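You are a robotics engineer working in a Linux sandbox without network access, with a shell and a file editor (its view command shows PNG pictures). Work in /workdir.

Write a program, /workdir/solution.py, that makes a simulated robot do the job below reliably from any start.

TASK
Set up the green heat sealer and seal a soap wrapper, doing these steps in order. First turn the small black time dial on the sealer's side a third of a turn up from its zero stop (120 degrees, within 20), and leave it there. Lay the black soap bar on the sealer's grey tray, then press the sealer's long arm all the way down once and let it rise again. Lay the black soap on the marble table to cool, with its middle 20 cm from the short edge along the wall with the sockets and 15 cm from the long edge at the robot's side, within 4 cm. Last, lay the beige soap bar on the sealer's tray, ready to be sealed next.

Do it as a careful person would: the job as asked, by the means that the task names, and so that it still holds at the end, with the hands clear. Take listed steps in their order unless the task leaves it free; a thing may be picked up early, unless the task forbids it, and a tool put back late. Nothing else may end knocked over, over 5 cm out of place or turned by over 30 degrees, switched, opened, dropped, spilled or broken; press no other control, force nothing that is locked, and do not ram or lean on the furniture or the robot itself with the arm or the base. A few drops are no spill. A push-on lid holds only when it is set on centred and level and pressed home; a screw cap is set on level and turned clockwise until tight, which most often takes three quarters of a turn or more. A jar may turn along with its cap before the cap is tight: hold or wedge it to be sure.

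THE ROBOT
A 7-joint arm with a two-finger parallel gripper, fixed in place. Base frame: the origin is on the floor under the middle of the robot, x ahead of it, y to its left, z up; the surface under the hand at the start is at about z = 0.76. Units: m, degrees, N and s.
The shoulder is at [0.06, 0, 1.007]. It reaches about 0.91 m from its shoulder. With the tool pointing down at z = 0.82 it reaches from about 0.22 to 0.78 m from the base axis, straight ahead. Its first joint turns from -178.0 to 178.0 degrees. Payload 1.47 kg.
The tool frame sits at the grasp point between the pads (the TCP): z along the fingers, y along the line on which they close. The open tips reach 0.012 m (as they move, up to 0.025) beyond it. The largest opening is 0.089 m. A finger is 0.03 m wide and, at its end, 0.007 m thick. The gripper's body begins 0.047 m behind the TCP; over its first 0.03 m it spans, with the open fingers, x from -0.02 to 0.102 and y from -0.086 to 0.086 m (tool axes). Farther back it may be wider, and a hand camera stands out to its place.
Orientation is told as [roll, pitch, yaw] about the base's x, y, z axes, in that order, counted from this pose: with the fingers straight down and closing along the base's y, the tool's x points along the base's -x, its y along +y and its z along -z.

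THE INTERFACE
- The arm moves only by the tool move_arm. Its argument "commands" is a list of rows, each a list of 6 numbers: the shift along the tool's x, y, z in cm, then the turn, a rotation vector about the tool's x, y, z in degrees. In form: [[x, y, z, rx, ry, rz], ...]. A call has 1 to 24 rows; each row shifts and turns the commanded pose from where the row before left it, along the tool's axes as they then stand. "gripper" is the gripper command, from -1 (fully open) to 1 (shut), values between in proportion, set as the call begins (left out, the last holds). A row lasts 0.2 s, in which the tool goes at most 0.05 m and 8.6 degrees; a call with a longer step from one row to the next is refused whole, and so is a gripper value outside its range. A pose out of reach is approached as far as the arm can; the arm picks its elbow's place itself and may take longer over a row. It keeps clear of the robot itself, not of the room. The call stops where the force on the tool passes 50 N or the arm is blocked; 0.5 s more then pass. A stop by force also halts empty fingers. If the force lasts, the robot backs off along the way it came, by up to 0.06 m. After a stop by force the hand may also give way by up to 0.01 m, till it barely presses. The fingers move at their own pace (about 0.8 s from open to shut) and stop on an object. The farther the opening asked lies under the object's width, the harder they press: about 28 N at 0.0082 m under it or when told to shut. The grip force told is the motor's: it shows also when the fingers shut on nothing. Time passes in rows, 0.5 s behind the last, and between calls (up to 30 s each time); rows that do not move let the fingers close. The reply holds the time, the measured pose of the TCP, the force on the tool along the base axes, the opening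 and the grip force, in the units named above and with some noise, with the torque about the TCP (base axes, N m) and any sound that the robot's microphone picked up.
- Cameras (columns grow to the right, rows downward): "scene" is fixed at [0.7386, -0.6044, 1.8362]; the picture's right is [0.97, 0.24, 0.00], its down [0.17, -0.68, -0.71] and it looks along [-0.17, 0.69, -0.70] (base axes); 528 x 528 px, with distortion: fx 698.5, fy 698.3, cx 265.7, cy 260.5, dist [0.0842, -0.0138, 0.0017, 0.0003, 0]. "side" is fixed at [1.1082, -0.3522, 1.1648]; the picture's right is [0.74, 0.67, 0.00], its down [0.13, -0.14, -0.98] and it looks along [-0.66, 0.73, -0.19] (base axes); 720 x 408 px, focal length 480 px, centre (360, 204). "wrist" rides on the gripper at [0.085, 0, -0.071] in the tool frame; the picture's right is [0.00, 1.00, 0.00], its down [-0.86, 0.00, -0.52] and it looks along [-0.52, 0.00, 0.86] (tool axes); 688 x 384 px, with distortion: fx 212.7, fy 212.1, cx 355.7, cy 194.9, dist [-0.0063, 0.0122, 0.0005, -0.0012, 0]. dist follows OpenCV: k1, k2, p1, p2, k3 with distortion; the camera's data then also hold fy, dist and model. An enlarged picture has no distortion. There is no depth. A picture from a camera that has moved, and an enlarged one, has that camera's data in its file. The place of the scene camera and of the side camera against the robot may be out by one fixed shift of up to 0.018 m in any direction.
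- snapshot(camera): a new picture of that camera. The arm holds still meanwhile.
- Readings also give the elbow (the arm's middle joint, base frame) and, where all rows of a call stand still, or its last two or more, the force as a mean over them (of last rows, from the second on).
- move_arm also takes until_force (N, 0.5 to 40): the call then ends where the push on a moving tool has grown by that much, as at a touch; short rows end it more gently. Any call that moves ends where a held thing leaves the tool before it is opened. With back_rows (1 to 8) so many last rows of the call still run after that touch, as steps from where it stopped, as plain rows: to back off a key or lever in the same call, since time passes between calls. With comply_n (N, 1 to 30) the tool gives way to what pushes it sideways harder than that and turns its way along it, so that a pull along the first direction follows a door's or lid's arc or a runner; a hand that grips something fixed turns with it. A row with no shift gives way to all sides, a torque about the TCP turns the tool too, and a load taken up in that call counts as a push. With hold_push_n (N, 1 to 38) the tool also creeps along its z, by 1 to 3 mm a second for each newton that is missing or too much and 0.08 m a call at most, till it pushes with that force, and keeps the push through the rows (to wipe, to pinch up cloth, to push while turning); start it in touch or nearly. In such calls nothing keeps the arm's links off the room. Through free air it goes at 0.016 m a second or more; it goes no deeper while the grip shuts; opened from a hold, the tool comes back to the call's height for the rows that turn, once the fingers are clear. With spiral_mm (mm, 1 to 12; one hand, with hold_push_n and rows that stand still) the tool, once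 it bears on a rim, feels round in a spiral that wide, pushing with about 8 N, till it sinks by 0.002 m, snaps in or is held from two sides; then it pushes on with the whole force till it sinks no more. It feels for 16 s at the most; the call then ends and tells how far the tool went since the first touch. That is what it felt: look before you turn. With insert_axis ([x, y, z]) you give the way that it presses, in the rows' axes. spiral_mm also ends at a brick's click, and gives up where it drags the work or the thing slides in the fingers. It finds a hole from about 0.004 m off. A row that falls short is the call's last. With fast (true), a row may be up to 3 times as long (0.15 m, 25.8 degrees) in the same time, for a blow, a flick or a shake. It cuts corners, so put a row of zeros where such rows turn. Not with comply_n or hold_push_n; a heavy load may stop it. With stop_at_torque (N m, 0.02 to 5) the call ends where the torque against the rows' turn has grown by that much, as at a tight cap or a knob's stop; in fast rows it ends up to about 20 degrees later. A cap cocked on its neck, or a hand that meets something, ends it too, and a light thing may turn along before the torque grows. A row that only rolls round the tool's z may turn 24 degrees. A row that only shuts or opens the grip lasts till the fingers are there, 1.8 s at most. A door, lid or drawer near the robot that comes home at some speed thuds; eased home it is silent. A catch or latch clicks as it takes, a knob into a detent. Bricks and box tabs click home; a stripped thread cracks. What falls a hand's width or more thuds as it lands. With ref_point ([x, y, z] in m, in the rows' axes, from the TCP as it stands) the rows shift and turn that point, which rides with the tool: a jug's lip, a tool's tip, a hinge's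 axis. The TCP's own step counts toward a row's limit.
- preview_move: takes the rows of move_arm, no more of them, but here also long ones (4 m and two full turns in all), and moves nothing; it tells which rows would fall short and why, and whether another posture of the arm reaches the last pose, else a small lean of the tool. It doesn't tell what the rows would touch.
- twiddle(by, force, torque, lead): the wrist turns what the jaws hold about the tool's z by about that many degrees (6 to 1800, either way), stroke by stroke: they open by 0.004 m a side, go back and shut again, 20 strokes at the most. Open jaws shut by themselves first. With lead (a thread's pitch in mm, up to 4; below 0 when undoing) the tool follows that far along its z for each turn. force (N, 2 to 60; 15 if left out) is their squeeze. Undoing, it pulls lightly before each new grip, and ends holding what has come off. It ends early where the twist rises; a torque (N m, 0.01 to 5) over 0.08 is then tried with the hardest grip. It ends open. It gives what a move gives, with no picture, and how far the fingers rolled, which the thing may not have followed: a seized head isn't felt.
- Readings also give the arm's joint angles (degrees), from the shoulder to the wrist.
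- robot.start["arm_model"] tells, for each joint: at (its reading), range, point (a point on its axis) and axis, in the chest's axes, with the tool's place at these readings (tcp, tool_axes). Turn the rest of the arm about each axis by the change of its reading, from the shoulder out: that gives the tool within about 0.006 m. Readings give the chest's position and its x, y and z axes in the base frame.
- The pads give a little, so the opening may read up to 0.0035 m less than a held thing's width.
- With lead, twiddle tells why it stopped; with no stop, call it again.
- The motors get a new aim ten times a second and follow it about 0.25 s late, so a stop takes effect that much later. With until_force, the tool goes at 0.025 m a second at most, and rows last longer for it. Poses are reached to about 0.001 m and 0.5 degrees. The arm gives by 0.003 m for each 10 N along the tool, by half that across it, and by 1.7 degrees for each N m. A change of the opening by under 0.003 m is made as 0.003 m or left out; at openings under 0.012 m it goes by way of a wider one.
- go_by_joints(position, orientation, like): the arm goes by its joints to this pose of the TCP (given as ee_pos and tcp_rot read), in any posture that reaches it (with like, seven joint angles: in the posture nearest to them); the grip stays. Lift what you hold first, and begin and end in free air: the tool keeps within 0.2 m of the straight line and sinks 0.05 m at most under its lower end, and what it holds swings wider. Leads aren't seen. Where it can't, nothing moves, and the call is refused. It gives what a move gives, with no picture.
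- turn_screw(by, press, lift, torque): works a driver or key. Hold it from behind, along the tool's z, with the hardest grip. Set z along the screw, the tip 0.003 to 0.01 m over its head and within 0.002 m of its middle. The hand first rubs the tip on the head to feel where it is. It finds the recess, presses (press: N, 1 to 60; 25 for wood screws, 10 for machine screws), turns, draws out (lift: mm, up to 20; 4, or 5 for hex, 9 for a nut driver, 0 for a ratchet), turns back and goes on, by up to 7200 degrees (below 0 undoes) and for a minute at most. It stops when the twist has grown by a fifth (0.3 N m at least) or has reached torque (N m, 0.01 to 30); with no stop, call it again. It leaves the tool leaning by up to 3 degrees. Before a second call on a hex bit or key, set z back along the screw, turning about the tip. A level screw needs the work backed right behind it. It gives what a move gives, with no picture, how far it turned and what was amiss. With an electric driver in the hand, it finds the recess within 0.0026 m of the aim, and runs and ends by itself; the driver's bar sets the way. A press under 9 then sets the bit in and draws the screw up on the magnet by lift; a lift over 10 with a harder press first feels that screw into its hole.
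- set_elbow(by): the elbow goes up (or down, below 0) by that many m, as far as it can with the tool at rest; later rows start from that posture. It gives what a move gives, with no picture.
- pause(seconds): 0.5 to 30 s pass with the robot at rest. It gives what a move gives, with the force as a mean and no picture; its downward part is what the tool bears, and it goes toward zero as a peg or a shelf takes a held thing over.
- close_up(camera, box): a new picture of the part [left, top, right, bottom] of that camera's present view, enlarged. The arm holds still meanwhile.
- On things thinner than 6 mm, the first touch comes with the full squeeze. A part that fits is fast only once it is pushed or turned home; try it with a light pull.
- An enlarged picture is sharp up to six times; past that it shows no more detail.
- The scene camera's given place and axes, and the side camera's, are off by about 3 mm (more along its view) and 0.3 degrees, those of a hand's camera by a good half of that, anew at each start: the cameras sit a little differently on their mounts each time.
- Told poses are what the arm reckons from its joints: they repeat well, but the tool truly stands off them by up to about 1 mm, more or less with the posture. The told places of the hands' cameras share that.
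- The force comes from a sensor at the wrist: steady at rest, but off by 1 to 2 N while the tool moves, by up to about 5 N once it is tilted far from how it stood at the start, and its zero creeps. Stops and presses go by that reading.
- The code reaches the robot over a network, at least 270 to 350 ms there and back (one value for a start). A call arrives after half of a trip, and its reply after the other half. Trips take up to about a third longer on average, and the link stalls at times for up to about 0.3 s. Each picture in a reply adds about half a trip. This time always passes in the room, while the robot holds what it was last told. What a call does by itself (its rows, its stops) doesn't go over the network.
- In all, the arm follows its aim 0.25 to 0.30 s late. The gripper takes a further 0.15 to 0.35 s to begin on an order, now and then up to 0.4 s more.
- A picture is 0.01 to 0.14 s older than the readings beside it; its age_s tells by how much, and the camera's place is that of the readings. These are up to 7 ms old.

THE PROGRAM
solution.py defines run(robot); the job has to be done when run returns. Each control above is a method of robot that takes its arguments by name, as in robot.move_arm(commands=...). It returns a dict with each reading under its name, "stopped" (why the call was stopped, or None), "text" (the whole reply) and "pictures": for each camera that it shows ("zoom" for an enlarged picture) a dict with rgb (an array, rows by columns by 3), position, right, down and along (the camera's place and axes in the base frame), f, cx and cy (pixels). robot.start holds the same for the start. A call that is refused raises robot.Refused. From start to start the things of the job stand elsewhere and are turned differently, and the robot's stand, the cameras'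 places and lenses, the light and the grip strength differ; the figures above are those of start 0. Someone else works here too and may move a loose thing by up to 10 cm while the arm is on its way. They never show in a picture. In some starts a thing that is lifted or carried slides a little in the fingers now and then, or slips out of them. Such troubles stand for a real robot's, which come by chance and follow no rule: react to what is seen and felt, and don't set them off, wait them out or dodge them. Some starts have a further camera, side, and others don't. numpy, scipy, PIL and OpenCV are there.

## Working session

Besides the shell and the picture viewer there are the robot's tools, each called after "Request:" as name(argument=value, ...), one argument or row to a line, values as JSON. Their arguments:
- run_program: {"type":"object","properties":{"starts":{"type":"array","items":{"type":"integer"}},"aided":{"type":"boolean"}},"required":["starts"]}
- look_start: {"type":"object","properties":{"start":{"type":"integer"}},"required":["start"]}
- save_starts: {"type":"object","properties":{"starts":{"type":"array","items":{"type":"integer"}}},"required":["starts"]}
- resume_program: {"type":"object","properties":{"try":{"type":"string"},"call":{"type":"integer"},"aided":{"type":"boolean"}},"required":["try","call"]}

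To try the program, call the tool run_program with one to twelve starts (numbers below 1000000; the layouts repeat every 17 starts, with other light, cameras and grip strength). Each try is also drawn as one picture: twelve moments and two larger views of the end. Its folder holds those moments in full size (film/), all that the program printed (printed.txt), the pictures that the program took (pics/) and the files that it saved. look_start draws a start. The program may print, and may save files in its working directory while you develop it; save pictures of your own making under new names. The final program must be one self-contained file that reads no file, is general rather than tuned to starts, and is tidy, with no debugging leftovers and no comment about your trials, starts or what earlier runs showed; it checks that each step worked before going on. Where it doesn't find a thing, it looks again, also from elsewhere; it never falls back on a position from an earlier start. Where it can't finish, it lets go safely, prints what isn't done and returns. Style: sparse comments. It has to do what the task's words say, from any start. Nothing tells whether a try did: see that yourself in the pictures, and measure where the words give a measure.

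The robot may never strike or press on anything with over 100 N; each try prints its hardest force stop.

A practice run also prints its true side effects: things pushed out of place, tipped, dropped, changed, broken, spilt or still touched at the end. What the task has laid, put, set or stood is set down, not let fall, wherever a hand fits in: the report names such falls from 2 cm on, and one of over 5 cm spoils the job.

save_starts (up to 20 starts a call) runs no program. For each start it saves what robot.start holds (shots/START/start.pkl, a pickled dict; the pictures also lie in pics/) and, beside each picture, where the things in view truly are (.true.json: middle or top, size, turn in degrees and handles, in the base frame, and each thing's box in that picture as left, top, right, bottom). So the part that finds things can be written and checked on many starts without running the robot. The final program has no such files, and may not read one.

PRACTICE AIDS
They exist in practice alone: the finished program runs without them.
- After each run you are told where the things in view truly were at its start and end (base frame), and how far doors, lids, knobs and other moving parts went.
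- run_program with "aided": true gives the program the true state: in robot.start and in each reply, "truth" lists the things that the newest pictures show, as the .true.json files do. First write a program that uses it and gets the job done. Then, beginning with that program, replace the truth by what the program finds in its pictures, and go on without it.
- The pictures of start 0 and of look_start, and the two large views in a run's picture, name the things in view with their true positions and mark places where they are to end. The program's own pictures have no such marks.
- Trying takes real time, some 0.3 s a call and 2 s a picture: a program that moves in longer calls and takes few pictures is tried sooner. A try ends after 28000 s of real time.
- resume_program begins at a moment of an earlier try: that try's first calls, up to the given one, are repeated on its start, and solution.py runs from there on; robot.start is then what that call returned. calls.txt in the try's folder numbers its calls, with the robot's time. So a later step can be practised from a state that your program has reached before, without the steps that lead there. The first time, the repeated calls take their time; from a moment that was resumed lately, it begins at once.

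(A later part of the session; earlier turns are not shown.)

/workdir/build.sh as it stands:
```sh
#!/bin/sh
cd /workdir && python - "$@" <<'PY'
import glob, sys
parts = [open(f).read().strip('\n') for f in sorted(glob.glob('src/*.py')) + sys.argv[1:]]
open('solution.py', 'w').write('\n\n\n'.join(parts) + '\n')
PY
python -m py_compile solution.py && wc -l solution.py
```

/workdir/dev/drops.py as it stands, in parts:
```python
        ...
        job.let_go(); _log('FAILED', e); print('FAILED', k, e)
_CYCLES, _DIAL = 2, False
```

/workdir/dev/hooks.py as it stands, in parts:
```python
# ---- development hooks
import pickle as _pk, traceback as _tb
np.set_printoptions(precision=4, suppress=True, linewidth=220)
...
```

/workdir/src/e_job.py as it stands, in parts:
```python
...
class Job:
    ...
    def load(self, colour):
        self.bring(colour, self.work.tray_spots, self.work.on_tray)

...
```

```bash
cd /workdir && python - <<'E'
import pickle,numpy as np
np.set_printoptions(precision=3,suppress=True)
for c in ('black','beige'):
  for tag in ('base','o1','p1'):
    R=pickle.load(open(f'/workdir/dev/res_{c}_{tag}.pkl','rb'))
    F=[r for r in R if r[3]>0.55 and r[4]>0.02]
    print(c,tag,len(F))
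    if tag=='p1':
        for r in F: print('  ',r[0][14:-10],'vis %.2f d %.2f m %.2f e %.3f'%r[1:5],r[6],r[7])
E
```

```text
black base 4
black o1 8
black p1 34
   009_start11/pics/056 vis 0.61 d 0.13 m 0.60 e 0.032 [0.801, 0.196, 0.861] [0.792 0.194 0.83 ]
   009_start2/pics/057 vis 0.61 d 0.12 m 0.57 e 0.035 [0.753, 0.244, 0.864] [0.745 0.239 0.83 ]
   009_start2/pics/101 vis 0.53 d 0.13 m 0.58 e 0.035 [0.366, 0.246, 0.807] [0.365 0.243 0.772]
   009_start3/pics/057 vis 0.53 d 0.13 m 0.58 e 0.036 [0.749, 0.242, 0.865] [0.741 0.237 0.83 ]
   009_start3/pics/111 vis 0.56 d 0.13 m 0.57 e 0.035 [0.367, 0.248, 0.807] [0.366 0.246 0.772]
   009_start4/pics/058 vis 0.53 d 0.12 m 0.59 e 0.037 [0.751, 0.239, 0.866] [0.741 0.235 0.83 ]
   009_start4/pics/105 vis 0.59 d 0.12 m 0.57 e 0.037 [0.368, 0.252, 0.808] [0.364 0.244 0.772]
   009_start6/pics/058 vis 0.53 d 0.12 m 0.56 e 0.037 [0.75, 0.239, 0.866] [0.743 0.237 0.83 ]
   009_start6/pics/104 vis 0.48 d 0.13 m 0.56 e 0.036 [0.363, 0.249, 0.808] [0.364 0.246 0.772]
   009_start7/pics/055 vis 0.50 d 0.12 m 0.58 e 0.036 [0.803, 0.19, 0.865] [0.794 0.188 0.83 ]
   010_start12/pics/098 vis 0.58 d 0.12 m 0.57 e 0.037 [0.365, 0.198, 0.807] [0.369 0.188 0.772]
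   010_start13/pics/055 vis 0.56 d 0.12 m 0.57 e 0.037 [0.75, 0.277, 0.865] [0.738 0.271 0.83 ]
   010_start2/pics/056 vis 0.58 d 0.12 m 0.58 e 0.034 [0.753, 0.243, 0.863] [0.745 0.238 0.83 ]
   010_start2/pics/098 vis 0.59 d 0.12 m 0.56 e 0.037 [0.363, 0.247, 0.808] [0.37  0.24  0.772]
   010_start3/pics/057 vis 0.55 d 0.13 m 0.58 e 0.035 [0.752, 0.238, 0.864] [0.743 0.236 0.83 ]
   010_start3/pics/109 vis 0.59 d 0.12 m 0.57 e 0.039 [0.368, 0.245, 0.808] [0.376 0.231 0.772]
   010_start6/pics/067 vis 0.59 d 0.12 m 0.56 e 0.035 [0.752, 0.241, 0.864] [0.744 0.238 0.83 ]
   010_start6/pics/109 vis 0.59 d 0.12 m 0.56 e 0.034 [0.363, 0.248, 0.805] [0.369 0.243 0.772]
   010_start7/pics/058 vis 0.55 d 0.12 m 0.57 e 0.036 [0.801, 0.192, 0.865] [0.793 0.189 0.83 ]
   010_start7/pics/104 vis 0.56 d 0.12 m 0.57 e 0.036 [0.423, 0.198, 0.807] [0.42  0.189 0.772]
   011_start10/pics/145 vis 0.48 d 0.13 m 0.55 e 0.035 [0.366, 0.148, 0.807] [0.37  0.147 0.772]
   011_start11/pics/058 vis 0.73 d 0.12 m 0.66 e 0.032 [0.802, 0.192, 0.862] [0.801 0.191 0.83 ]
   011_start11/pics/103 vis 0.73 d 0.12 m 0.61 e 0.036 [0.421, 0.196, 0.808] [0.421 0.195 0.772]
   011_start14/pics/055 vis 0.59 d 0.12 m 0.58 e 0.034 [0.752, 0.293, 0.863] [0.744 0.291 0.83 ]
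   011_start14/pics/100 vis 0.59 d 0.12 m 0.57 e 0.036 [0.364, 0.298, 0.807] [0.372 0.292 0.772]
   011_start15/pics/071 vis 0.59 d 0.13 m 0.60 e 0.032 [0.751, 0.238, 0.861] [0.744 0.235 0.83 ]
   011_start15/pics/112 vis 0.52 d 0.12 m 0.58 e 0.038 [0.371, 0.249, 0.808] [0.367 0.239 0.772]
   011_start16/pics/058 vis 0.58 d 0.13 m 0.56 e 0.037 [0.75, 0.243, 0.866] [0.742 0.238 0.83 ]
   011_start16/pics/100 vis 0.53 d 0.12 m 0.56 e 0.038 [0.364, 0.247, 0.809] [0.368 0.238 0.772]
   011_start5/pics/070 vis 0.61 d 0.12 m 0.59 e 0.040 [0.744, 0.225, 0.863] [0.724 0.215 0.83 ]
   011_start5/pics/111 vis 0.59 d 0.13 m 0.58 e 0.031 [0.364, 0.249, 0.802] [0.366 0.24  0.772]
   011_start8/pics/251 vis 0.59 d 0.12 m 0.57 e 0.038 [0.423, 0.199, 0.806] [0.435 0.186 0.772]
   011_start9/pics/073 vis 0.59 d 0.13 m 0.59 e 0.030 [0.752, 0.237, 0.859] [0.746 0.233 0.83 ]
   011_start9/pics/130 vis 0.59 d 0.13 m 0.60 e 0.032 [0.368, 0.247, 0.803] [0.375 0.241 0.772]
beige base 6
beige o1 7
beige p1 43
   009_start2/pics/122 vis 0.59 d 0.12 m 0.69 e 0.025 [0.704, 0.229, 0.854] [0.697 0.225 0.83 ]
   009_start2/pics/142 vis 0.55 d 0.12 m 0.61 e 0.036 [0.701, 0.23, 0.864] [0.693 0.223 0.83 ]
   009_start2/pics/163 vis 0.56 d 0.12 m 0.60 e 0.037 [0.701, 0.23, 0.865] [0.693 0.222 0.83 ]
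   009_start2/pics/182 vis 0.58 d 0.13 m 0.63 e 0.037 [0.699, 0.229, 0.864] [0.694 0.216 0.83 ]
   009_start2/pics/202 vis 0.58 d 0.13 m 0.61 e 0.036 [0.701, 0.229, 0.864] [0.692 0.222 0.83 ]
   009_start2/pics/222 vis 0.59 d 0.13 m 0.60 e 0.036 [0.7, 0.229, 0.864] [0.691 0.223 0.83 ]
   009_start2/pics/241 vis 0.56 d 0.12 m 0.61 e 0.037 [0.701, 0.231, 0.865] [0.692 0.224 0.83 ]
   009_start2/pics/261 vis 0.56 d 0.12 m 0.61 e 0.036 [0.701, 0.227, 0.864] [0.693 0.22  0.83 ]
   009_start2/pics/280 vis 0.56 d 0.12 m 0.61 e 0.036 [0.702, 0.23, 0.864] [0.694 0.223 0.83 ]
   009_start2/pics/299 vis 0.59 d 0.12 m 0.60 e 0.035 [0.702, 0.23, 0.864] [0.694 0.224 0.83 ]
   009_start2/pics/318 vis 0.59 d 0.12 m 0.59 e 0.035 [0.701, 0.231, 0.864] [0.693 0.225 0.83 ]
   009_start2/pics/337 vis 0.59 d 0.12 m 0.59 e 0.037 [0.702, 0.232, 0.865] [0.693 0.226 0.83 ]
   009_start3/pics/133 vis 0.67 d 0.12 m 0.76 e 0.026 [0.703, 0.217, 0.856] [0.7   0.215 0.83 ]
   009_start3/pics/192 vis 0.72 d 0.12 m 0.66 e 0.034 [0.72, 0.226, 0.864] [0.719 0.226 0.83 ]
   009_start3/pics/231 vis 0.69 d 0.12 m 0.68 e 0.035 [0.715, 0.225, 0.865] [0.715 0.225 0.83 ]
   009_start3/pics/237 vis 0.69 d 0.12 m 0.81 e 0.020 [0.714, 0.225, 0.85] [0.713 0.226 0.83 ]
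   009_start3/pics/256 vis 0.70 d 0.12 m 0.80 e 0.020 [0.711, 0.225, 0.85] [0.71  0.226 0.83 ]
   009_start3/pics/275 vis 0.69 d 0.12 m 0.76 e 0.027 [0.708, 0.225, 0.857] [0.707 0.225 0.83 ]
   009_start3/pics/307 vis 0.67 d 0.12 m 0.67 e 0.034 [0.706, 0.225, 0.864] [0.706 0.225 0.83 ]
   009_start3/pics/326 vis 0.70 d 0.12 m 0.65 e 0.034 [0.703, 0.224, 0.864] [0.702 0.223 0.83 ]
   009_start4/pics/126 vis 0.56 d 0.12 m 0.58 e 0.038 [0.753, 0.24, 0.866] [0.744 0.233 0.83 ]
   009_start6/pics/171 vis 0.56 d 0.12 m 0.66 e 0.026 [0.701, 0.192, 0.855] [0.696 0.187 0.83 ]
   009_start6/pics/191 vis 0.53 d 0.12 m 0.70 e 0.021 [0.711, 0.206, 0.85] [0.705 0.204 0.83 ]
   009_start6/pics/212 vis 0.55 d 0.12 m 0.62 e 0.029 [0.708, 0.214, 0.858] [0.701 0.212 0.83 ]
   009_start6/pics/231 vis 0.56 d 0.12 m 0.64 e 0.028 [0.706, 0.217, 0.857] [0.699 0.214 0.83 ]
   009_start6/pics/251 vis 0.52 d 0.12 m 0.69 e 0.022 [0.706, 0.218, 0.851] [0.701 0.217 0.83 ]
   009_start6/pics/270 vis 0.58 d 0.13 m 0.63 e 0.028 [0.706, 0.22, 0.857] [0.7   0.216 0.83 ]
   009_start6/pics/289 vis 0.53 d 0.12 m 0.71 e 0.021 [0.705, 0.221, 0.85] [0.7   0.219 0.83 ]
   009_start6/pics/308 vis 0.53 d 0.12 m 0.64 e 0.028 [0.704, 0.223, 0.857] [0.697 0.221 0.83 ]
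   009_start6/pics/328 vis 0.53 d 0.12 m 0.64 e 0.027 [0.703, 0.225, 0.856] [0.696 0.223 0.83 ]
   010_start12/pics/119 vis 0.62 d 0.12 m 0.59 e 0.043 [0.749, 0.177, 0.865] [0.727 0.165 0.83 ]
   010_start13/pics/126 vis 0.42 d 0.13 m 0.66 e 0.039 [0.752, 0.277, 0.864] [0.736 0.267 0.83 ]
   010_start2/pics/122 vis 0.61 d 0.12 m 0.57 e 0.038 [0.752, 0.242, 0.866] [0.739 0.239 0.83 ]
   010_start3/pics/131 vis 0.61 d 0.12 m 0.61 e 0.039 [0.742, 0.228, 0.862] [0.722 0.217 0.83 ]
   010_start6/pics/132 vis 0.53 d 0.12 m 0.57 e 0.037 [0.751, 0.238, 0.866] [0.742 0.236 0.83 ]
   010_start7/pics/125 vis 0.61 d 0.12 m 0.60 e 0.036 [0.803, 0.181, 0.863] [0.79  0.176 0.83 ]
   011_start10/pics/165 vis 0.61 d 0.13 m 0.62 e 0.035 [0.751, 0.138, 0.862] [0.741 0.128 0.83 ]
   011_start11/pics/124 vis 0.55 d 0.12 m 0.61 e 0.037 [0.802, 0.193, 0.865] [0.793 0.187 0.83 ]
   011_start14/pics/124 vis 0.56 d 0.12 m 0.60 e 0.041 [0.751, 0.292, 0.866] [0.734 0.285 0.83 ]
   011_start15/pics/135 vis 0.55 d 0.12 m 0.59 e 0.036 [0.751, 0.238, 0.865] [0.742 0.235 0.83 ]
   011_start16/pics/121 vis 0.55 d 0.12 m 0.57 e 0.040 [0.749, 0.244, 0.868] [0.74  0.238 0.83 ]
   011_start8/pics/271 vis 0.61 d 0.13 m 0.56 e 0.037 [0.8, 0.187, 0.865] [0.787 0.19  0.83 ]
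   011_start9/pics/152 vis 0.64 d 0.13 m 0.59 e 0.031 [0.754, 0.236, 0.86] [0.746 0.233 0.83 ]
```

```bash
cd /workdir && sed -i 's/_CYCLES, _DIAL = 2, False/_CYCLES, _DIAL = 2, True/' dev/drops.py && sed -i 's/^import pickle as _pk, traceback as _tb/import pickle as _pk, traceback as _tb, warnings as _w; _w.simplefilter("ignore")/' dev/hooks.py && ./build.sh dev/hooks.py dev/drops.py
```

```text
1535 solution.py
```

Request:
run_program(
  starts=[8,9,10,11,12,13,14,15,16,1],
  aided=true,
)

```text
start 8: the program ran to its end; ended at 367 s after 193 calls; force stops 0; side effects: none; picture: runs/028_start8/film.png
truly, at the start (base frame, m): sealer time dial middle [0.67, 0.242, 0.79], turned to 0.0 degrees (shut 0.0, open 240.0); soap bar middle [0.396, 0.109, 0.772], turned 159.0 degrees; sealer tray top [0.805, 0.221, 0.818], turned 0.0 degrees; sealer arm middle [0.793, 0.29, 0.912], turned to 22.0 degrees (shut 22.0, open 0.0); marble table top [0.85, -0.565, 0.76], turned -90.0 degrees; soap bar middle [0.459, -0.089, 0.772], turned -83.0 degrees
truly, at the end (base frame, m): sealer time dial middle [0.67, 0.242, 0.79], turned to 118.1 degrees (shut 0.0, open 240.0); soap bar middle [0.435, 0.038, 0.772], turned 163.0 degrees; sealer tray top [0.805, 0.221, 0.818], turned 0.0 degrees; sealer arm middle [0.793, 0.29, 0.912], turned to 22.0 degrees (shut 22.0, open 0.0); soap bar middle [0.422, 0.202, 0.772], turned -165.0 degrees; heat sealer cord middle [0.573, 0.372, 0.804]; heat sealer plug middle [0.565, 0.408, 0.93], turned 0.0 degrees; heat sealer middle [0.775, 0.212, 0.81], turned 0.0 degrees; zip pouch middle [0.765, 0.025, 0.776], turned -86.0 degrees; zip pouch middle [0.65, -0.13, 0.776], turned -8.0 degrees
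truly, parts that move: sealer time dial turns from 0 (shut) to 240 (open) degrees: 0 at the start, 0 to 118.1 on the way, 118.1 at the end; sealer arm turns from 22 (shut) to 0 (open) degrees: 22 at the start, 22 to 22 on the way, 22 at the end; parcel scale tare button slides from 0 (shut) to 2 (open) mm: -0 at the start, -0 to -0 on the way, -0 at the end; printer power key slides from 0 (shut) to 2 (open) mm: -0 at the start, -0 to -0 on the way, -0 at the end; printer lid turns from 0 (shut) to 100 (open) degrees: -0 at the start, -0 to -0 on the way, -0 at the end

start 9: the program ran to its end; ended at 478 s after 231 calls; force stops 0; side effects: none; picture: runs/028_start9/film.png
truly, at the start (base frame, m): sealer time dial middle [0.62, 0.292, 0.79], turned to 0.0 degrees (shut 0.0, open 240.0); soap bar middle [0.453, 0.036, 0.772], turned 156.0 degrees; sealer tray top [0.755, 0.271, 0.818], turned 0.0 degrees; sealer arm middle [0.743, 0.34, 0.912], turned to 22.0 degrees (shut 22.0, open 0.0); marble table top [0.8, -0.515, 0.76], turned -90.0 degrees; soap bar middle [0.33, 0.132, 0.772], turned 62.0 degrees; heat sealer plug middle [0.515, 0.458, 0.93], turned 0.0 degrees
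truly, at the end (base frame, m): sealer time dial middle [0.62, 0.292, 0.79], turned to 120.2 degrees (shut 0.0, open 240.0); soap bar middle [0.453, 0.036, 0.772], turned 156.0 degrees; sealer tray top [0.755, 0.271, 0.818], turned 0.0 degrees; sealer arm middle [0.743, 0.34, 0.912], turned to 22.0 degrees (shut 22.0, open 0.0); soap bar middle [0.367, 0.25, 0.772], turned 60.0 degrees; heat sealer cord middle [0.523, 0.422, 0.804]; heat sealer plug middle [0.515, 0.458, 0.93], turned 0.0 degrees; heat sealer middle [0.725, 0.262, 0.81], turned 0.0 degrees; zip pouch middle [0.715, 0.075, 0.776], turned -86.0 degrees; zip pouch middle [0.6, -0.08, 0.776], turned -8.0 degrees
truly, parts that move: sealer time dial turns from 0 (shut) to 240 (open) degrees: 0 at the start, 0 to 120.6 on the way, 120.2 at the end; sealer arm turns from 22 (shut) to 0 (open) degrees: 22 at the start, 22 to 22 on the way, 22 at the end; parcel scale tare button slides from 0 (shut) to 2 (open) mm: -0 at the start, -0 to -0 on the way, -0 at the end; printer power key slides from 0 (shut) to 2 (open) mm: -0 at the start, -0 to -0 on the way, -0 at the end; printer lid turns from 0 (shut) to 100 (open) degrees: -0 at the start, -0 to -0 on the way, -0 at the end

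start 10: the program ran to its end; ended at 513 s after 255 calls; force stops 0; side effects: none; picture: runs/028_start10/film.png
truly, at the start (base frame, m): sealer time dial middle [0.62, 0.192, 0.79], turned to 0.0 degrees (shut 0.0, open 240.0); soap bar middle [0.414, -0.138, 0.772], turned -117.0 degrees; sealer tray top [0.755, 0.171, 0.818], turned 0.0 degrees; sealer arm middle [0.743, 0.24, 0.912], turned to 22.0 degrees (shut 22.0, open 0.0); marble table top [0.8, -0.615, 0.76], turned -90.0 degrees; soap bar middle [0.316, 0.008, 0.772], turned 122.0 degrees; heat sealer plug middle [0.515, 0.358, 0.93], turned 0.0 degrees
truly, at the end (base frame, m): sealer time dial middle [0.62, 0.192, 0.79], turned to 120.1 degrees (shut 0.0, open 240.0); soap bar middle [0.414, -0.138, 0.772], turned -117.0 degrees; sealer tray top [0.755, 0.171, 0.818], turned 0.0 degrees; sealer arm middle [0.743, 0.24, 0.912], turned to 22.0 degrees (shut 22.0, open 0.0); soap bar middle [0.364, 0.148, 0.772], turned 45.0 degrees; heat sealer cord middle [0.523, 0.322, 0.804]; heat sealer plug middle [0.515, 0.358, 0.93], turned 0.0 degrees; heat sealer middle [0.725, 0.162, 0.81], turned 0.0 degrees; zip pouch middle [0.715, -0.025, 0.776], turned -86.0 degrees; zip pouch middle [0.6, -0.18, 0.776], turned -8.0 degrees
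truly, parts that move: sealer time dial turns from 0 (shut) to 240 (open) degrees: 0 at the start, 0 to 120.1 on the way, 120.1 at the end; sealer arm turns from 22 (shut) to 0 (open) degrees: 22 at the start, 22 to 22 on the way, 22 at the end; parcel scale tare button slides from 0 (shut) to 2 (open) mm: -0 at the start, -0 to -0 on the way, -0 at the end; printer power key slides from 0 (shut) to 2 (open) mm: -0 at the start, -0 to -0 on the way, -0 at the end; printer lid turns from 0 (shut) to 100 (open) degrees: -0 at the start, -0 to -0 on the way, -0 at the end

start 11: the program ran to its end; ended at 435 s after 223 calls; force stops 0; side effects: none; picture: runs/028_start11/film.png
truly, at the start (base frame, m): sealer time dial middle [0.67, 0.242, 0.79], turned to 0.0 degrees (shut 0.0, open 240.0); soap bar middle [0.549, 0.014, 0.772], turned 1.0 degrees; sealer tray top [0.805, 0.221, 0.818], turned 0.0 degrees; sealer arm middle [0.793, 0.29, 0.912], turned to 22.0 degrees (shut 22.0, open 0.0); soap bar middle [0.552, 0.193, 0.772], turned 72.0 degrees
truly, at the end (base frame, m): sealer time dial middle [0.67, 0.242, 0.79], turned to 118.2 degrees (shut 0.0, open 240.0); soap bar middle [0.422, 0.196, 0.772], turned 165.0 degrees; sealer tray top [0.805, 0.221, 0.818], turned 0.0 degrees; sealer arm middle [0.793, 0.29, 0.912], turned to 22.0 degrees (shut 22.0, open 0.0); soap bar middle [0.551, 0.193, 0.772], turned 72.0 degrees; heat sealer plug middle [0.565, 0.408, 0.93], turned 0.0 degrees; heat sealer cord middle [0.573, 0.372, 0.804]; heat sealer middle [0.775, 0.212, 0.81], turned 0.0 degrees; zip pouch middle [0.765, 0.025, 0.776], turned -86.0 degrees
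truly, parts that move: sealer time dial turns from 0 (shut) to 240 (open) degrees: 0 at the start, 0 to 118.7 on the way, 118.2 at the end; sealer arm turns from 22 (shut) to 0 (open) degrees: 22 at the start, 22 to 22 on the way, 22 at the end; parcel scale tare button slides from 0 (shut) to 2 (open) mm: -0 at the start, -0 to -0 on the way, -0 at the end; printer power key slides from 0 (shut) to 2 (open) mm: -0 at the start, -0 to -0 on the way, -0 at the end; printer lid turns from 0 (shut) to 100 (open) degrees: -0 at the start, -0 to -0 on the way, -0 at the end

start 12: the program ran to its end; ended at 118 s after 61 calls; force stops 0; side effects: none; picture: runs/028_start12/film.png
truly, at the start (base frame, m): sealer time dial middle [0.62, 0.242, 0.79], turned to 0.0 degrees (shut 0.0, open 240.0); soap bar middle [0.276, 0.052, 0.772], turned -170.0 degrees; sealer tray top [0.755, 0.221, 0.818], turned 0.0 degrees; sealer arm middle [0.743, 0.29, 0.912], turned to 22.0 degrees (shut 22.0, open 0.0); marble table top [0.8, -0.565, 0.76], turned -90.0 degrees; soap bar middle [0.472, 0.043, 0.772], turned 2.0 degrees; heat sealer plug middle [0.515, 0.408, 0.93], turned 0.0 degrees; heat sealer cord middle [0.523, 0.372, 0.804]
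truly, at the end (base frame, m): sealer time dial middle [0.62, 0.242, 0.79], turned to 123.9 degrees (shut 0.0, open 240.0); soap bar middle [0.276, 0.052, 0.772], turned -170.0 degrees; sealer tray top [0.755, 0.221, 0.818], turned 0.0 degrees; sealer arm middle [0.743, 0.29, 0.912], turned to 22.0 degrees (shut 22.0, open 0.0); soap bar middle [0.643, 0.112, 0.8], turned -177.0 degrees; zip pouch middle [0.6, -0.13, 0.776], turned -8.0 degrees; zip pouch middle [0.595, -0.35, 0.776], turned 6.0 degrees
truly, parts that move: sealer time dial turns from 0 (shut) to 240 (open) degrees: 0 at the start, 0 to 123.9 on the way, 123.9 at the end; sealer arm turns from 22 (shut) to 0 (open) degrees: 22 at the start, 22 to 22 on the way, 22 at the end; parcel scale tare button slides from 0 (shut) to 2 (open) mm: -0 at the start, -0 to -0 on the way, -0 at the end; printer power key slides from 0 (shut) to 2 (open) mm: -0 at the start, -0 to -0 on the way, -0 at the end; printer lid turns from 0 (shut) to 100 (open) degrees: -0 at the start, -0 to -0 on the way, -0 at the end
FAILED 0 the beige soap can't be found

start 13: the program ran to its end; ended at 394 s after 207 calls; force stops 0; side effects: none; picture: runs/028_start13/film.png
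truly, at the start (base frame, m): sealer time dial middle [0.62, 0.343, 0.79], turned to 0.0 degrees (shut 0.0, open 240.0); soap bar middle [0.552, 0.15, 0.772], turned -177.0 degrees; sealer tray top [0.755, 0.321, 0.818], turned 0.0 degrees; sealer arm middle [0.743, 0.39, 0.912], turned to 22.0 degrees (shut 22.0, open 0.0); soap bar middle [0.455, 0.355, 0.772], turned -98.0 degrees; zip pouch middle [0.6, -0.03, 0.776], turned -8.0 degrees
truly, at the end (base frame, m): 
truly, parts that move: sealer time dial turns from 0 (shut) to 240 (open) degrees: 0 at the start, 0 to 119.4 on the way, 119.2 at the end; sealer arm turns from 22 (shut) to 0 (open) degrees: 22 at the start, 22 to 22 on the way, 22 at the end; parcel scale tare button slides from 0 (shut) to 2 (open) mm: -0 at the start, -0 to -0 on the way, -0 at the end; printer power key slides from 0 (shut) to 2 (open) mm: -0 at the start, -0 to -0 on the way, -0 at the end; printer lid turns from 0 (shut) to 100 (open) degrees: -0 at the start, -0 to -0 on the way, -0 at the end

start 14: the program ran to its end; ended at 531 s after 259 calls; force stops 0; side effects: none; picture: runs/028_start14/film.png
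truly, at the start (base frame, m): sealer time dial middle [0.62, 0.342, 0.79], turned to 0.0 degrees (shut 0.0, open 240.0); soap bar middle [0.483, 0.036, 0.772], turned -97.0 degrees; sealer tray top [0.755, 0.321, 0.818], turned 0.0 degrees; sealer arm middle [0.743, 0.39, 0.912], turned to 22.0 degrees (shut 22.0, open 0.0); soap bar middle [0.551, 0.135, 0.772], turned -21.0 degrees
truly, at the end (base frame, m): sealer time dial middle [0.62, 0.342, 0.79], turned to 119.5 degrees (shut 0.0, open 240.0); soap bar middle [0.483, 0.036, 0.772], turned -97.0 degrees; sealer tray top [0.755, 0.321, 0.818], turned 0.0 degrees; sealer arm middle [0.743, 0.39, 0.912], turned to 22.0 degrees (shut 22.0, open 0.0); soap bar middle [0.364, 0.294, 0.772], turned 120.0 degrees; heat sealer cord middle [0.523, 0.472, 0.804]; heat sealer plug middle [0.515, 0.508, 0.93], turned 0.0 degrees; heat sealer middle [0.725, 0.312, 0.81], turned 0.0 degrees; zip pouch middle [0.715, 0.124, 0.776], turned -86.0 degrees; zip pouch middle [0.6, -0.03, 0.776], turned -8.0 degrees
truly, parts that move: sealer time dial turns from 0 (shut) to 240 (open) degrees: 0 at the start, 0 to 119.5 on the way, 119.5 at the end; sealer arm turns from 22 (shut) to 0 (open) degrees: 22 at the start, 22 to 22 on the way, 22 at the end; parcel scale tare button slides from 0 (shut) to 2 (open) mm: -0 at the start, -0 to -0 on the way, -0 at the end

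start 15: the program ran to its end; ended at 477 s after 237 calls; force stops 0; side effects: none; picture: runs/028_start15/film.png
truly, at the start (base frame, m): sealer time dial middle [0.62, 0.292, 0.79], turned to 0.0 degrees (shut 0.0, open 240.0); soap bar middle [0.429, -0.101, 0.772], turned 90.0 degrees; sealer tray top [0.755, 0.271, 0.818], turned 0.0 degrees; sealer arm middle [0.743, 0.34, 0.912], turned to 22.0 degrees (shut 22.0, open 0.0); marble table top [0.8, -0.515, 0.76], turned -90.0 degrees; soap bar middle [0.463, 0.144, 0.772], turned -81.0 degrees; heat sealer plug middle [0.515, 0.458, 0.93], turned 0.0 degrees
truly, at the end (base frame, m): 
truly, parts that move: sealer time dial turns from 0 (shut) to 240 (open) degrees: 0 at the start, 0 to 120.1 on the way, 120.1 at the end; sealer arm turns from 22 (shut) to 0 (open) degrees: 22 at the start, 22 to 22 on the way, 22 at the end; parcel scale tare button slides from 0 (shut) to 2 (open) mm: -0 at the start, -0 to -0 on the way, -0 at the end; printer power key slides from 0 (shut) to 2 (open) mm: -0 at the start, -0 to -0 on the way, -0 at the end; printer lid turns from 0 (shut) to 100 (open) degrees: -0 at the start, -0 to -0 on the way, -0 at the end

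start 16: the program ran to its end; ended at 449 s after 222 calls; force stops 0; side effects: soap bar was let fall 4 cm into its place; picture: runs/028_start16/film.png
truly, at the start (base frame, m): sealer time dial middle [0.62, 0.293, 0.79], turned to 0.0 degrees (shut 0.0, open 240.0); soap bar middle [0.405, 0.222, 0.772], turned -63.0 degrees; sealer tray top [0.755, 0.271, 0.818], turned 0.0 degrees; sealer arm middle [0.743, 0.34, 0.912], turned to 22.0 degrees (shut 22.0, open 0.0); marble table top [0.8, -0.515, 0.76], turned -90.0 degrees; soap bar middle [0.334, 0.039, 0.772], turned 77.0 degrees
truly, at the end (base frame, m): sealer time dial middle [0.62, 0.293, 0.79], turned to 120.2 degrees (shut 0.0, open 240.0); soap bar middle [0.483, 0.177, 0.772], turned -74.0 degrees; sealer tray top [0.755, 0.271, 0.818], turned 0.0 degrees; sealer arm middle [0.743, 0.34, 0.912], turned to 22.0 degrees (shut 22.0, open 0.0); soap bar middle [0.364, 0.248, 0.772], turned -60.0 degrees; heat sealer cord middle [0.523, 0.422, 0.804]; heat sealer plug middle [0.515, 0.458, 0.93], turned 0.0 degrees; heat sealer middle [0.725, 0.263, 0.81], turned 0.0 degrees; zip pouch middle [0.715, 0.075, 0.776], turned -86.0 degrees; zip pouch middle [0.6, -0.08, 0.776], turned -8.0 degrees
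truly, parts that move: sealer time dial turns from 0 (shut) to 240 (open) degrees: 0 at the start, 0 to 120.2 on the way, 120.2 at the end; sealer arm turns from 22 (shut) to 0 (open) degrees: 22 at the start, 22 to 22 on the way, 22 at the end; parcel scale tare button slides from 0 (shut) to 2 (open) mm: -0 at the start, -0 to -0 on the way, -0 at the end; printer power key slides from 0 (shut) to 2 (open) mm: -0 at the start, -0 to -0 on the way, -0 at the end; printer lid turns from 0 (shut) to 100 (open) degrees: -0 at the start, -0 to -0 on the way, -0 at the end

start 1: the program ran to its end; ended at 446 s after 232 calls; force stops 0; side effects: none; picture: runs/028_start1/film.png
truly, at the start (base frame, m): sealer time dial middle [0.62, 0.293, 0.79], turned to 0.0 degrees (shut 0.0, open 240.0); soap bar middle [0.554, 0.074, 0.772], turned -6.0 degrees; sealer tray top [0.755, 0.271, 0.818], turned 0.0 degrees; sealer arm middle [0.743, 0.34, 0.912], turned to 22.0 degrees (shut 22.0, open 0.0); marble table top [0.8, -0.515, 0.76], turned -90.0 degrees; soap bar middle [0.495, 0.24, 0.772], turned -35.0 degrees; heat sealer plug middle [0.515, 0.458, 0.93], turned 0.0 degrees
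truly, at the end (base frame, m): sealer time dial middle [0.62, 0.293, 0.79], turned to 120.6 degrees (shut 0.0, open 240.0); soap bar middle [0.366, 0.25, 0.772], turned 106.0 degrees; sealer tray top [0.755, 0.271, 0.818], turned 0.0 degrees; sealer arm middle [0.743, 0.34, 0.912], turned to 22.0 degrees (shut 22.0, open 0.0); soap bar middle [0.495, 0.24, 0.772], turned -35.0 degrees; heat sealer plug middle [0.515, 0.458, 0.93], turned 0.0 degrees; heat sealer cord middle [0.523, 0.422, 0.804]; heat sealer middle [0.725, 0.262, 0.81], turned 0.0 degrees; zip pouch middle [0.715, 0.075, 0.776], turned -86.0 degrees
truly, parts that move: sealer time dial turns from 0 (shut) to 240 (open) degrees: 0 at the start, 0 to 120.7 on the way, 120.6 at the end; sealer arm turns from 22 (shut) to 0 (open) degrees: 22 at the start, 22 to 22 on the way, 22 at the end; parcel scale tare button slides from 0 (shut) to 2 (open) mm: -0 at the start, -0 to -0 on the way, -0 at the end; printer power key slides from 0 (shut) to 2 (open) mm: -0 at the start, -0 to -0 on the way, -0 at the end; printer lid turns from 0 (shut) to 100 (open) degrees: -0 at the start, -0 to -0 on the way, -0 at the end
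```

```bash
cd /workdir && python dev/dbrief.py 028 all | cut -c1-420; grep -A80 DROP runs/028_start12/dev.log | grep -E "DROP|search_soap|find_soap \['beige|snapshot" | cut -c1-200 | head -24
```

```text
028_start1 4 drops 
   D-bl loc #49(0.642,0.168,0.800 y38 t55) away-bl NUDGE B[-0.0779-0.045] loc #60(0.624,0.164,0.772 y37 t0) away-bl NUDGE T[-0.0676-0.0181] loc #71(0.560,0.146,0.772 y36 t0) pick ok pick ok  
   D-bl loc #110(0.625,0.227,0.772 y55 t0) pick ok pick ok  
   D-bl loc #147(0.630,0.236,0.772 y28 t0) away-bl NUDGE T[-0.035-0.0606] loc #158(0.596,0.180,0.772 y30 t0) pick ok pick ok  
   D-bl loc #195(0.645,0.245,0.772 y51 t180) away-bl NUDGE T[-0.0495-0.0495] loc #208(0.596,0.197,0.772 y51 t180) pick ok loc
028_start8 1 drops 
   D-be loc #139(0.678,0.153,0.772 y79 t180) pick ok pick ok loc pick ok
028_start9 4 drops 
   D-be loc #49(0.637,0.207,0.772 y162 t0) away-be NUDGE T[-0.070.] loc #60(0.569,0.208,0.772 y163 t0) pick ok pick ok  
   D-be loc #97(0.658,0.218,0.787 y88 t90) away-be NUDGE T[-0.0676-0.0181] loc #108(0.625,0.204,0.772 y93 t180) pick ok loc pick ok pick ok  
   D-be loc #161(0.583,0.226,0.772 y-49 t0) pick ok pick ok  
   D-be loc #198(0.668,0.248,0.772 y102 t0) away-be NUDGE T[-0.0606-0.035] loc #211(0.609,0.213,0.772 y102 t0) pick ok
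028_start10 3 drops 
   D-be loc #50(0.688,0.123,0.830 y93 t0) pick ok loc pick ok pick ok  
   D-be loc #106(0.650,0.138,0.772 y91 t0) away-be NUDGE T[-0.0495-0.0495] loc #117(0.606,0.091,0.772 y91 t0) pick ok loc pick ok pick ok  
   D-be loc #171(0.641,0.120,0.772 y79 t0) away-be NUDGE T[-0.0676-0.0181] loc #182(0.575,0.103,0.772 y81 t0) pick ok pick ok loc pick ok loc pick ok
028_start11 4 drops 
   D-bl loc #50(0.622,0.164,0.772 y-177 t180) away-bl NUDGE T[0.0495-0.0495] loc #61(0.666,0.121,0.772 y-177 t180) pick ok loc pick ok  
   D-bl loc #102(0.666,0.173,0.772 y-151 t180) pick ok loc pick ok  
   D-bl loc #145(0.714,0.201,0.772 y163 t180) away-bl NUDGE T[-0.0676-0.0181] loc #158(0.656,0.181,0.772 y156 t180) pick ok loc pick ok  
   D-bl loc #199(0.662,0.189,0.772 y151 t180) pick ok loc
028_start12 1 drops 
   D-be loc #49(0.643,0.112,0.800 y-177 t90) FAILED the beige soap can't be found
028_start13 4 drops 
   D-be loc #50(0.577,0.254,0.772 y9 t180) pick ok pick ok  
   D-be loc #87(0.618,0.284,0.772 y17 t0) away-be NUDGE T[-0.0283-0.0283] loc #100(0.594,0.260,0.772 y12 t0) pick ok pick ok  
   D-be loc #137(0.555,0.261,0.772 y-174 t180) pick ok pick ok  
   D-be loc #176(0.610,0.281,0.772 y-132 t180) away-be NUDGE T[-0.0676-0.0181] loc #187(0.547,0.264,0.772 y-135 t180) pick ok
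028_start14 4 drops 
   D-be loc #49(0.639,0.209,0.772 y1 t0) away-be NUDGE T[-0.06760.0181] loc #60(0.573,0.227,0.772 y1 t0) pick ok pick ok  
   D-be loc #99(0.656,0.295,0.787 y77 t90) away-be NUDGE T[-0.0495-0.0495] loc #110(0.610,0.248,0.787 y77 t90) away-be NUDGE B[-0.0580.0155] loc #121(0.579,0.254,0.772 y77 t180) pick ok pick ok  
   D-be loc #158(0.644,0.286,0.787 y94 t90) away-be NUDGE T[-0.0606-0.035] loc #169(0.608,0.257,0.787 y93 t90) away-be NUDGE B[-0.060.] loc #180(0.577,0.255,0.772 y93 t0) pick ok pick ok  
   D-be loc #217(0.661,0.302,0.787 y91 t90) away-be NUDGE T[-0.0495-0.0495] loc #228(0.613,0.254,0.787 y90 t90) away-be NUDGE B[-0.060.] loc #239(0.576,0.254,0.772 y90 t180) pick ok
028_start15 4 drops 
   D-be loc #50(0.623,0.205,0.772 y-76 t180) pick ok pick ok  
   D-be loc #87(0.622,0.236,0.787 y-39 t90) away-be NUDGE B[-0.0779-0.045] loc #100(0.603,0.212,0.772 y-39 t0) pick ok loc pick ok pick ok  
   D-be loc #154(0.374,0.251,0.772 y-29 t0) pick ok pick ok  
   D-be loc #193(0.638,0.232,0.787 y79 t90) away-be NUDGE T[-0.0606-0.035] loc #206(0.581,0.198,0.787 y77 t90) away-be NUDGE B[-0.0580.0155] loc #217(0.541,0.208,0.772 y77 t180) pick ok
028_start16 4 drops 
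   D-be loc #50(0.602,0.172,0.772 y171 t180) pick ok away-bl pick ok  
   D-bl loc #91(0.483,0.177,0.772 y-74 t0) pick ok pick ok  
   D-be loc #130(0.639,0.244,0.787 y-103 t90) away-be NUDGE T[-0.035-0.0606] loc #143(0.607,0.189,0.787 y-103 t90) away-be NUDGE B[-0.04240.0424] loc #154(0.577,0.196,0.772 y-103 t0) pick ok pick ok  
   D-be loc #191(0.651,0.228,0.772 y-122 t0) away-be NUDGE T[-0.0676-0.0181] loc #202(0.586,0.211,0.772 y-122 t0) pick ok
drops, failures [33, 1]
        DROP beige [ 0.0501 -0.1097  0.0817]
        #49 snapshot [('sealer time', 123.9), ('soap bar', [0.276, 0.052, 0.772], -170.0, 0), ('sealer arm', 22.0), ('soap bar', [0.643, 0.112, 0.8], -177.0, 90)]
        #51 snapshot [('sealer time', 123.9), ('soap bar', [0.276, 0.052, 0.772], -170.0, 0), ('sealer arm', 22.0), ('soap bar', [0.643, 0.112, 0.8], -177.0, 90)]
        < search_soap ['beige'] (<[0.6421 0.1112 0.8003] h-163.6 t-87.2 l-168.2>, 0.1657)
        #53 snapshot [('sealer time', 123.9), ('soap bar', [0.276, 0.052, 0.772], -170.0, 0), ('sealer arm', 22.0), ('soap bar', [0.643, 0.112, 0.8], -177.0, 90)]
        < find_soap ['beige'] (None, 0.0000)
        #55 snapshot [('sealer time', 123.9), ('soap bar', [0.276, 0.052, 0.772], -170.0, 0), ('sealer arm', 22.0), ('soap bar', [0.643, 0.112, 0.8], -177.0, 90)]
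        < find_soap ['beige'] (None, 0.0000)
        #57 snapshot [('sealer time', 123.9), ('soap bar', [0.276, 0.052, 0.772], -170.0, 0), ('sealer arm', 22.0), ('soap bar', [0.643, 0.112, 0.8], -177.0, 90)]
        < find_soap ['beige'] (None, 0.0000)
        #59 snapshot [('sealer time', 123.9), ('soap bar', [0.276, 0.052, 0.772], -170.0, 0), ('sealer arm', 22.0), ('soap bar', [0.643, 0.112, 0.8], -177.0, 90)]
        < find_soap ['beige'] (None, 0.0000)
        #61 snapshot [('sealer time', 123.9), ('soap bar', [0.276, 0.052, 0.772], -170.0, 0), ('sealer arm', 22.0), ('soap bar', [0.643, 0.112, 0.8], -177.0, 90)]
        < find_soap ['beige'] (None, 0.0000)
```

```bash
cd /workdir && python dev/items2.py 025 027 028 | cut -c1-10; python dev/bench2.py; grep -E "^ *(#|<|>|DROP|RECOV)" runs/028_start10/dev.log | sed -n '/#186 /,$p' | grep -vE "travel|move_ .*(t [0-9.]+ \[[^]]*\]) F \[[^]]*\] w [0-9.]+ [0-9.]+ q \[[^]]*\] *$" | cut -c1-210 | tail -60; grep -E "read_dial" runs/028_start12/dev.log
```

```text
1120 [(('b
('beige', 'edge') n 12 right 12 match [0.64 0.71 0.74] err [3. 5.]
('beige', 'end') n 1 right 0 match [0. 0. 0.] err [42. 42.]
('beige', 'flat') n 23 right 23 match [0.8  0.81 0.83] err [3. 5.]
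('beige', 'flip') n 13 right 13 match [0.75 0.75 0.76] err [3. 5.]
('beige', 'lean') n 1 right 1 match [0.85 0.85 0.85] err [4. 4.]
('beige', 'tray') n 5 right 4 match [0.   0.74 0.8 ] err [  4. 133.]
('black', 'edge') n 14 right 14 match [0.73 0.76 0.77] err [2. 4.]
('black', 'end') n 2 right 2 match [0.81 0.82 0.82] err [1. 2.]
('black', 'flat') n 16 right 16 match [0.74 0.84 0.86] err [3. 5.]
('black', 'flip') n 31 right 31 match [0.66 0.76 0.79] err [3. 5.]
('black', 'lean') n 3 right 3 match [0.77 0.77 0.77] err [3. 4.]
('black', 'tray') n 8 right 8 match [0.75 0.77 0.79] err [2. 3.]
time [1.547 3.22 ]
803 beige end []
990 beige tray []
    > rise 0.0690
    > locate beige
      #219 snapshot [('sealer time', 120.1), ('soap bar', [0.414, -0.138, 0.772], -117.0, 0), ('sealer arm', 22.0), ('soap bar', [0.611, 0.106, 0.772], 87.0, 180)]
      #221 snapshot [('sealer time', 120.1), ('soap bar', [0.414, -0.138, 0.772], -117.0, 0), ('sealer arm', 22.0), ('soap bar', [0.611, 0.106, 0.772], 87.0, 180)]
      < find_soap ['black'] (None, 0.0000)
      < search_soap ['beige'] (<[0.6126 0.1074 0.7713] h86.8 t-0.0 l0.0>, 0.7755)
    < locate ['beige'] <[0.6126 0.1074 0.7713] h86.8 t-0.0 l0.0>
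  < plan_grasp ['beige'] <[0.6116 0.1075 0.7811] h-3.2 t10.0 l0.0 w0.080 o0.089>
  > transfer beige <[0.6116 0.1075 0.7811] h-3.2 t10.0 l0.0 w0.080 o0.089>
    > pick beige <[0.6116 0.1075 0.7811] h-3.2 t10.0 l0.0 w0.080 o0.089>
      #223 snapshot [('sealer time', 120.1), ('soap bar', [0.414, -0.138, 0.772], -117.0, 0), ('sealer arm', 22.0), ('soap bar', [0.611, 0.106, 0.772], 87.0, 180)]
      < find_soap ['black'] (None, 0.0000)
      < find_soap ['beige'] (<[0.6122 0.1057 0.7713] h87.2 t-0.0 l0.0>, 0.7346)
      #225 snapshot [('sealer time', 120.1), ('soap bar', [0.414, -0.138, 0.772], -117.0, 0), ('sealer arm', 22.0), ('soap bar', [0.611, 0.106, 0.772], 87.0, 180)]
      < find_soap ['black'] (None, 0.0000)
      < find_soap ['beige'] (<[0.6113 0.1054 0.7713] h88.5 t-0.0 l0.0>, 0.6962)
      #228 snapshot [('sealer time', 120.1), ('soap bar', [0.414, -0.138, 0.772], -117.0, 0), ('sealer arm', 22.0), ('soap bar', [0.611, 0.106, 0.772], 87.0, 180)]
      < find_soap ['beige'] (<[0.609  0.1061 0.7713] h90.7 t-0.0 l0.0>, 0.6356)
    < pick ['beige'] <[0.6104 0.1055 0.7811] h-1.5 t10.0 l-0.0 w0.080 o0.089>
    > lay beige <[0.6104 0.1055 0.7811] h-1.5 t10.0 l-0.0 w0.080 o0.089>
      #230 move_ 5  t 467.7 [0.6092, 0.1054, 0.8159] F [-0.4, 0.6, -0.3] w 0.0697 0.1 q [-1, 23, 13, 117, -13, 31, 22]  stopped in row 5: the held thing left the tool; the commanded pose is now the measured one
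      > carry beige <[0.3648 0.1481 0.8168] h-45.0 t10.0 l0.0>
      < carry ['beige'] False
    < lay ['beige'] False
    > rise 0.0890
    > locate beige
      #235 snapshot [('sealer time', 120.1), ('soap bar', [0.414, -0.138, 0.772], -117.0, 0), ('sealer arm', 22.0), ('soap bar', [0.606, 0.106, 0.772], 87.0, 180)]
      #237 snapshot [('sealer time', 120.1), ('soap bar', [0.414, -0.138, 0.772], -117.0, 0), ('sealer arm', 22.0), ('soap bar', [0.606, 0.106, 0.772], 87.0, 180)]
      < find_soap ['black'] (<[ 0.4168 -0.1394  0.7713] h63.5 t-0.0 l0.0>, 0.2935)
      < search_soap ['beige'] (<[0.6075 0.1071 0.7713] h87.2 t-0.0 l0.0>, 0.7747)
    < locate ['beige'] <[0.6075 0.1071 0.7713] h87.2 t-0.0 l0.0>
  < plan_grasp ['beige'] <[0.6066 0.1072 0.7811] h-2.8 t10.0 l-0.0 w0.080 o0.089>
  > transfer beige <[0.6066 0.1072 0.7811] h-2.8 t10.0 l-0.0 w0.080 o0.089>
    > pick beige <[0.6066 0.1072 0.7811] h-2.8 t10.0 l-0.0 w0.080 o0.089>
      #239 snapshot [('sealer time', 120.1), ('soap bar', [0.414, -0.138, 0.772], -117.0, 0), ('sealer arm', 22.0), ('soap bar', [0.606, 0.106, 0.772], 87.0, 180)]
      < find_soap ['black'] (None, 0.0000)
      < find_soap ['beige'] (<[0.6068 0.1055 0.7713] h87.2 t-0.0 l0.0>, 0.7402)
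      #241 snapshot [('sealer time', 120.1), ('soap bar', [0.414, -0.138, 0.772], -117.0, 0), ('sealer arm', 22.0), ('soap bar', [0.606, 0.106, 0.772], 87.0, 180)]
      < find_soap ['black'] (None, 0.0000)
      < find_soap ['beige'] (<[0.6063 0.1053 0.7713] h87.5 t-0.0 l0.0>, 0.7044)
      #244 snapshot [('sealer time', 120.1), ('soap bar', [0.414, -0.138, 0.772], -117.0, 0), ('sealer arm', 22.0), ('soap bar', [0.606, 0.106, 0.772], 87.0, 180)]
      < find_soap ['beige'] (<[0.6053 0.1039 0.7713] h86.9 t-0.0 l0.0>, 0.6256)
    < pick ['beige'] <[0.6053 0.1053 0.7811] h-2.5 t10.0 l-0.0 w0.080 o0.089>
    > lay beige <[0.6053 0.1053 0.7811] h-2.5 t10.0 l-0.0 w0.080 o0.089>
      > carry beige <[0.3648 0.1481 0.8168] h-45.0 t10.0 l-0.0>
      < carry ['beige'] True
      #248 snapshot [('sealer time', 120.1), ('soap bar', [0.414, -0.138, 0.772], -117.0, 0), ('sealer arm', 22.0), ('soap bar', [0.365, 0.148, 0.807], 45.0, 179)]
      < find_soap ['black'] (None, 0.0000)
      > lower <[0.3648 0.1481 0.7818] h-45.0 t10.0 l-0.0>
        #249 pause 0  t 501.0 [0.3654, 0.1484, 0.8169] F [0.09, 0.43, -1.06] w 0.0801 27.8 q [0, -11, 31, 157, -8, 30, 82]  
        #250 move_ 24 {'until_force': 4} t 506.4 [0.3642, 0.1483, 0.7819] F [0.2, 0.9, 0.1] w 0.0801 27.9 q [-4, -3, 33, 158, -20, 24, 92]  stopped in row 23: the force on the tool changed by as much as was ask
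        #251 pause 0  t 507.8 [0.3642, 0.1483, 0.7819] F [0.07, 0.7, 0.09] w 0.0801 27.9 q [-4, -3, 33, 158, -20, 24, 92]  
      < lower  0.0001
    < lay ['beige'] True
    > rise 0.0890
    #255 snapshot [('sealer time', 120.1), ('soap bar', [0.414, -0.138, 0.772], -117.0, 0), ('sealer arm', 22.0), ('soap bar', [0.364, 0.148, 0.772], 45.0, 180)]
    < find_soap ['black'] (None, 0.0000)
    < find_soap ['beige'] (<[0.3646 0.1467 0.7713] h45.4 t-0.0 l0.0>, 0.7712)
  < transfer ['beige'] <[0.3646 0.1467 0.7713] h45.4 t-0.0 l0.0>
RECOVERED
  > read_dial 0.1200
  < read_dial  -0.5784
  > read_dial 0.0450
  < read_dial  0.0353
  > read_dial 0.0450
  < read_dial  124.3634
```

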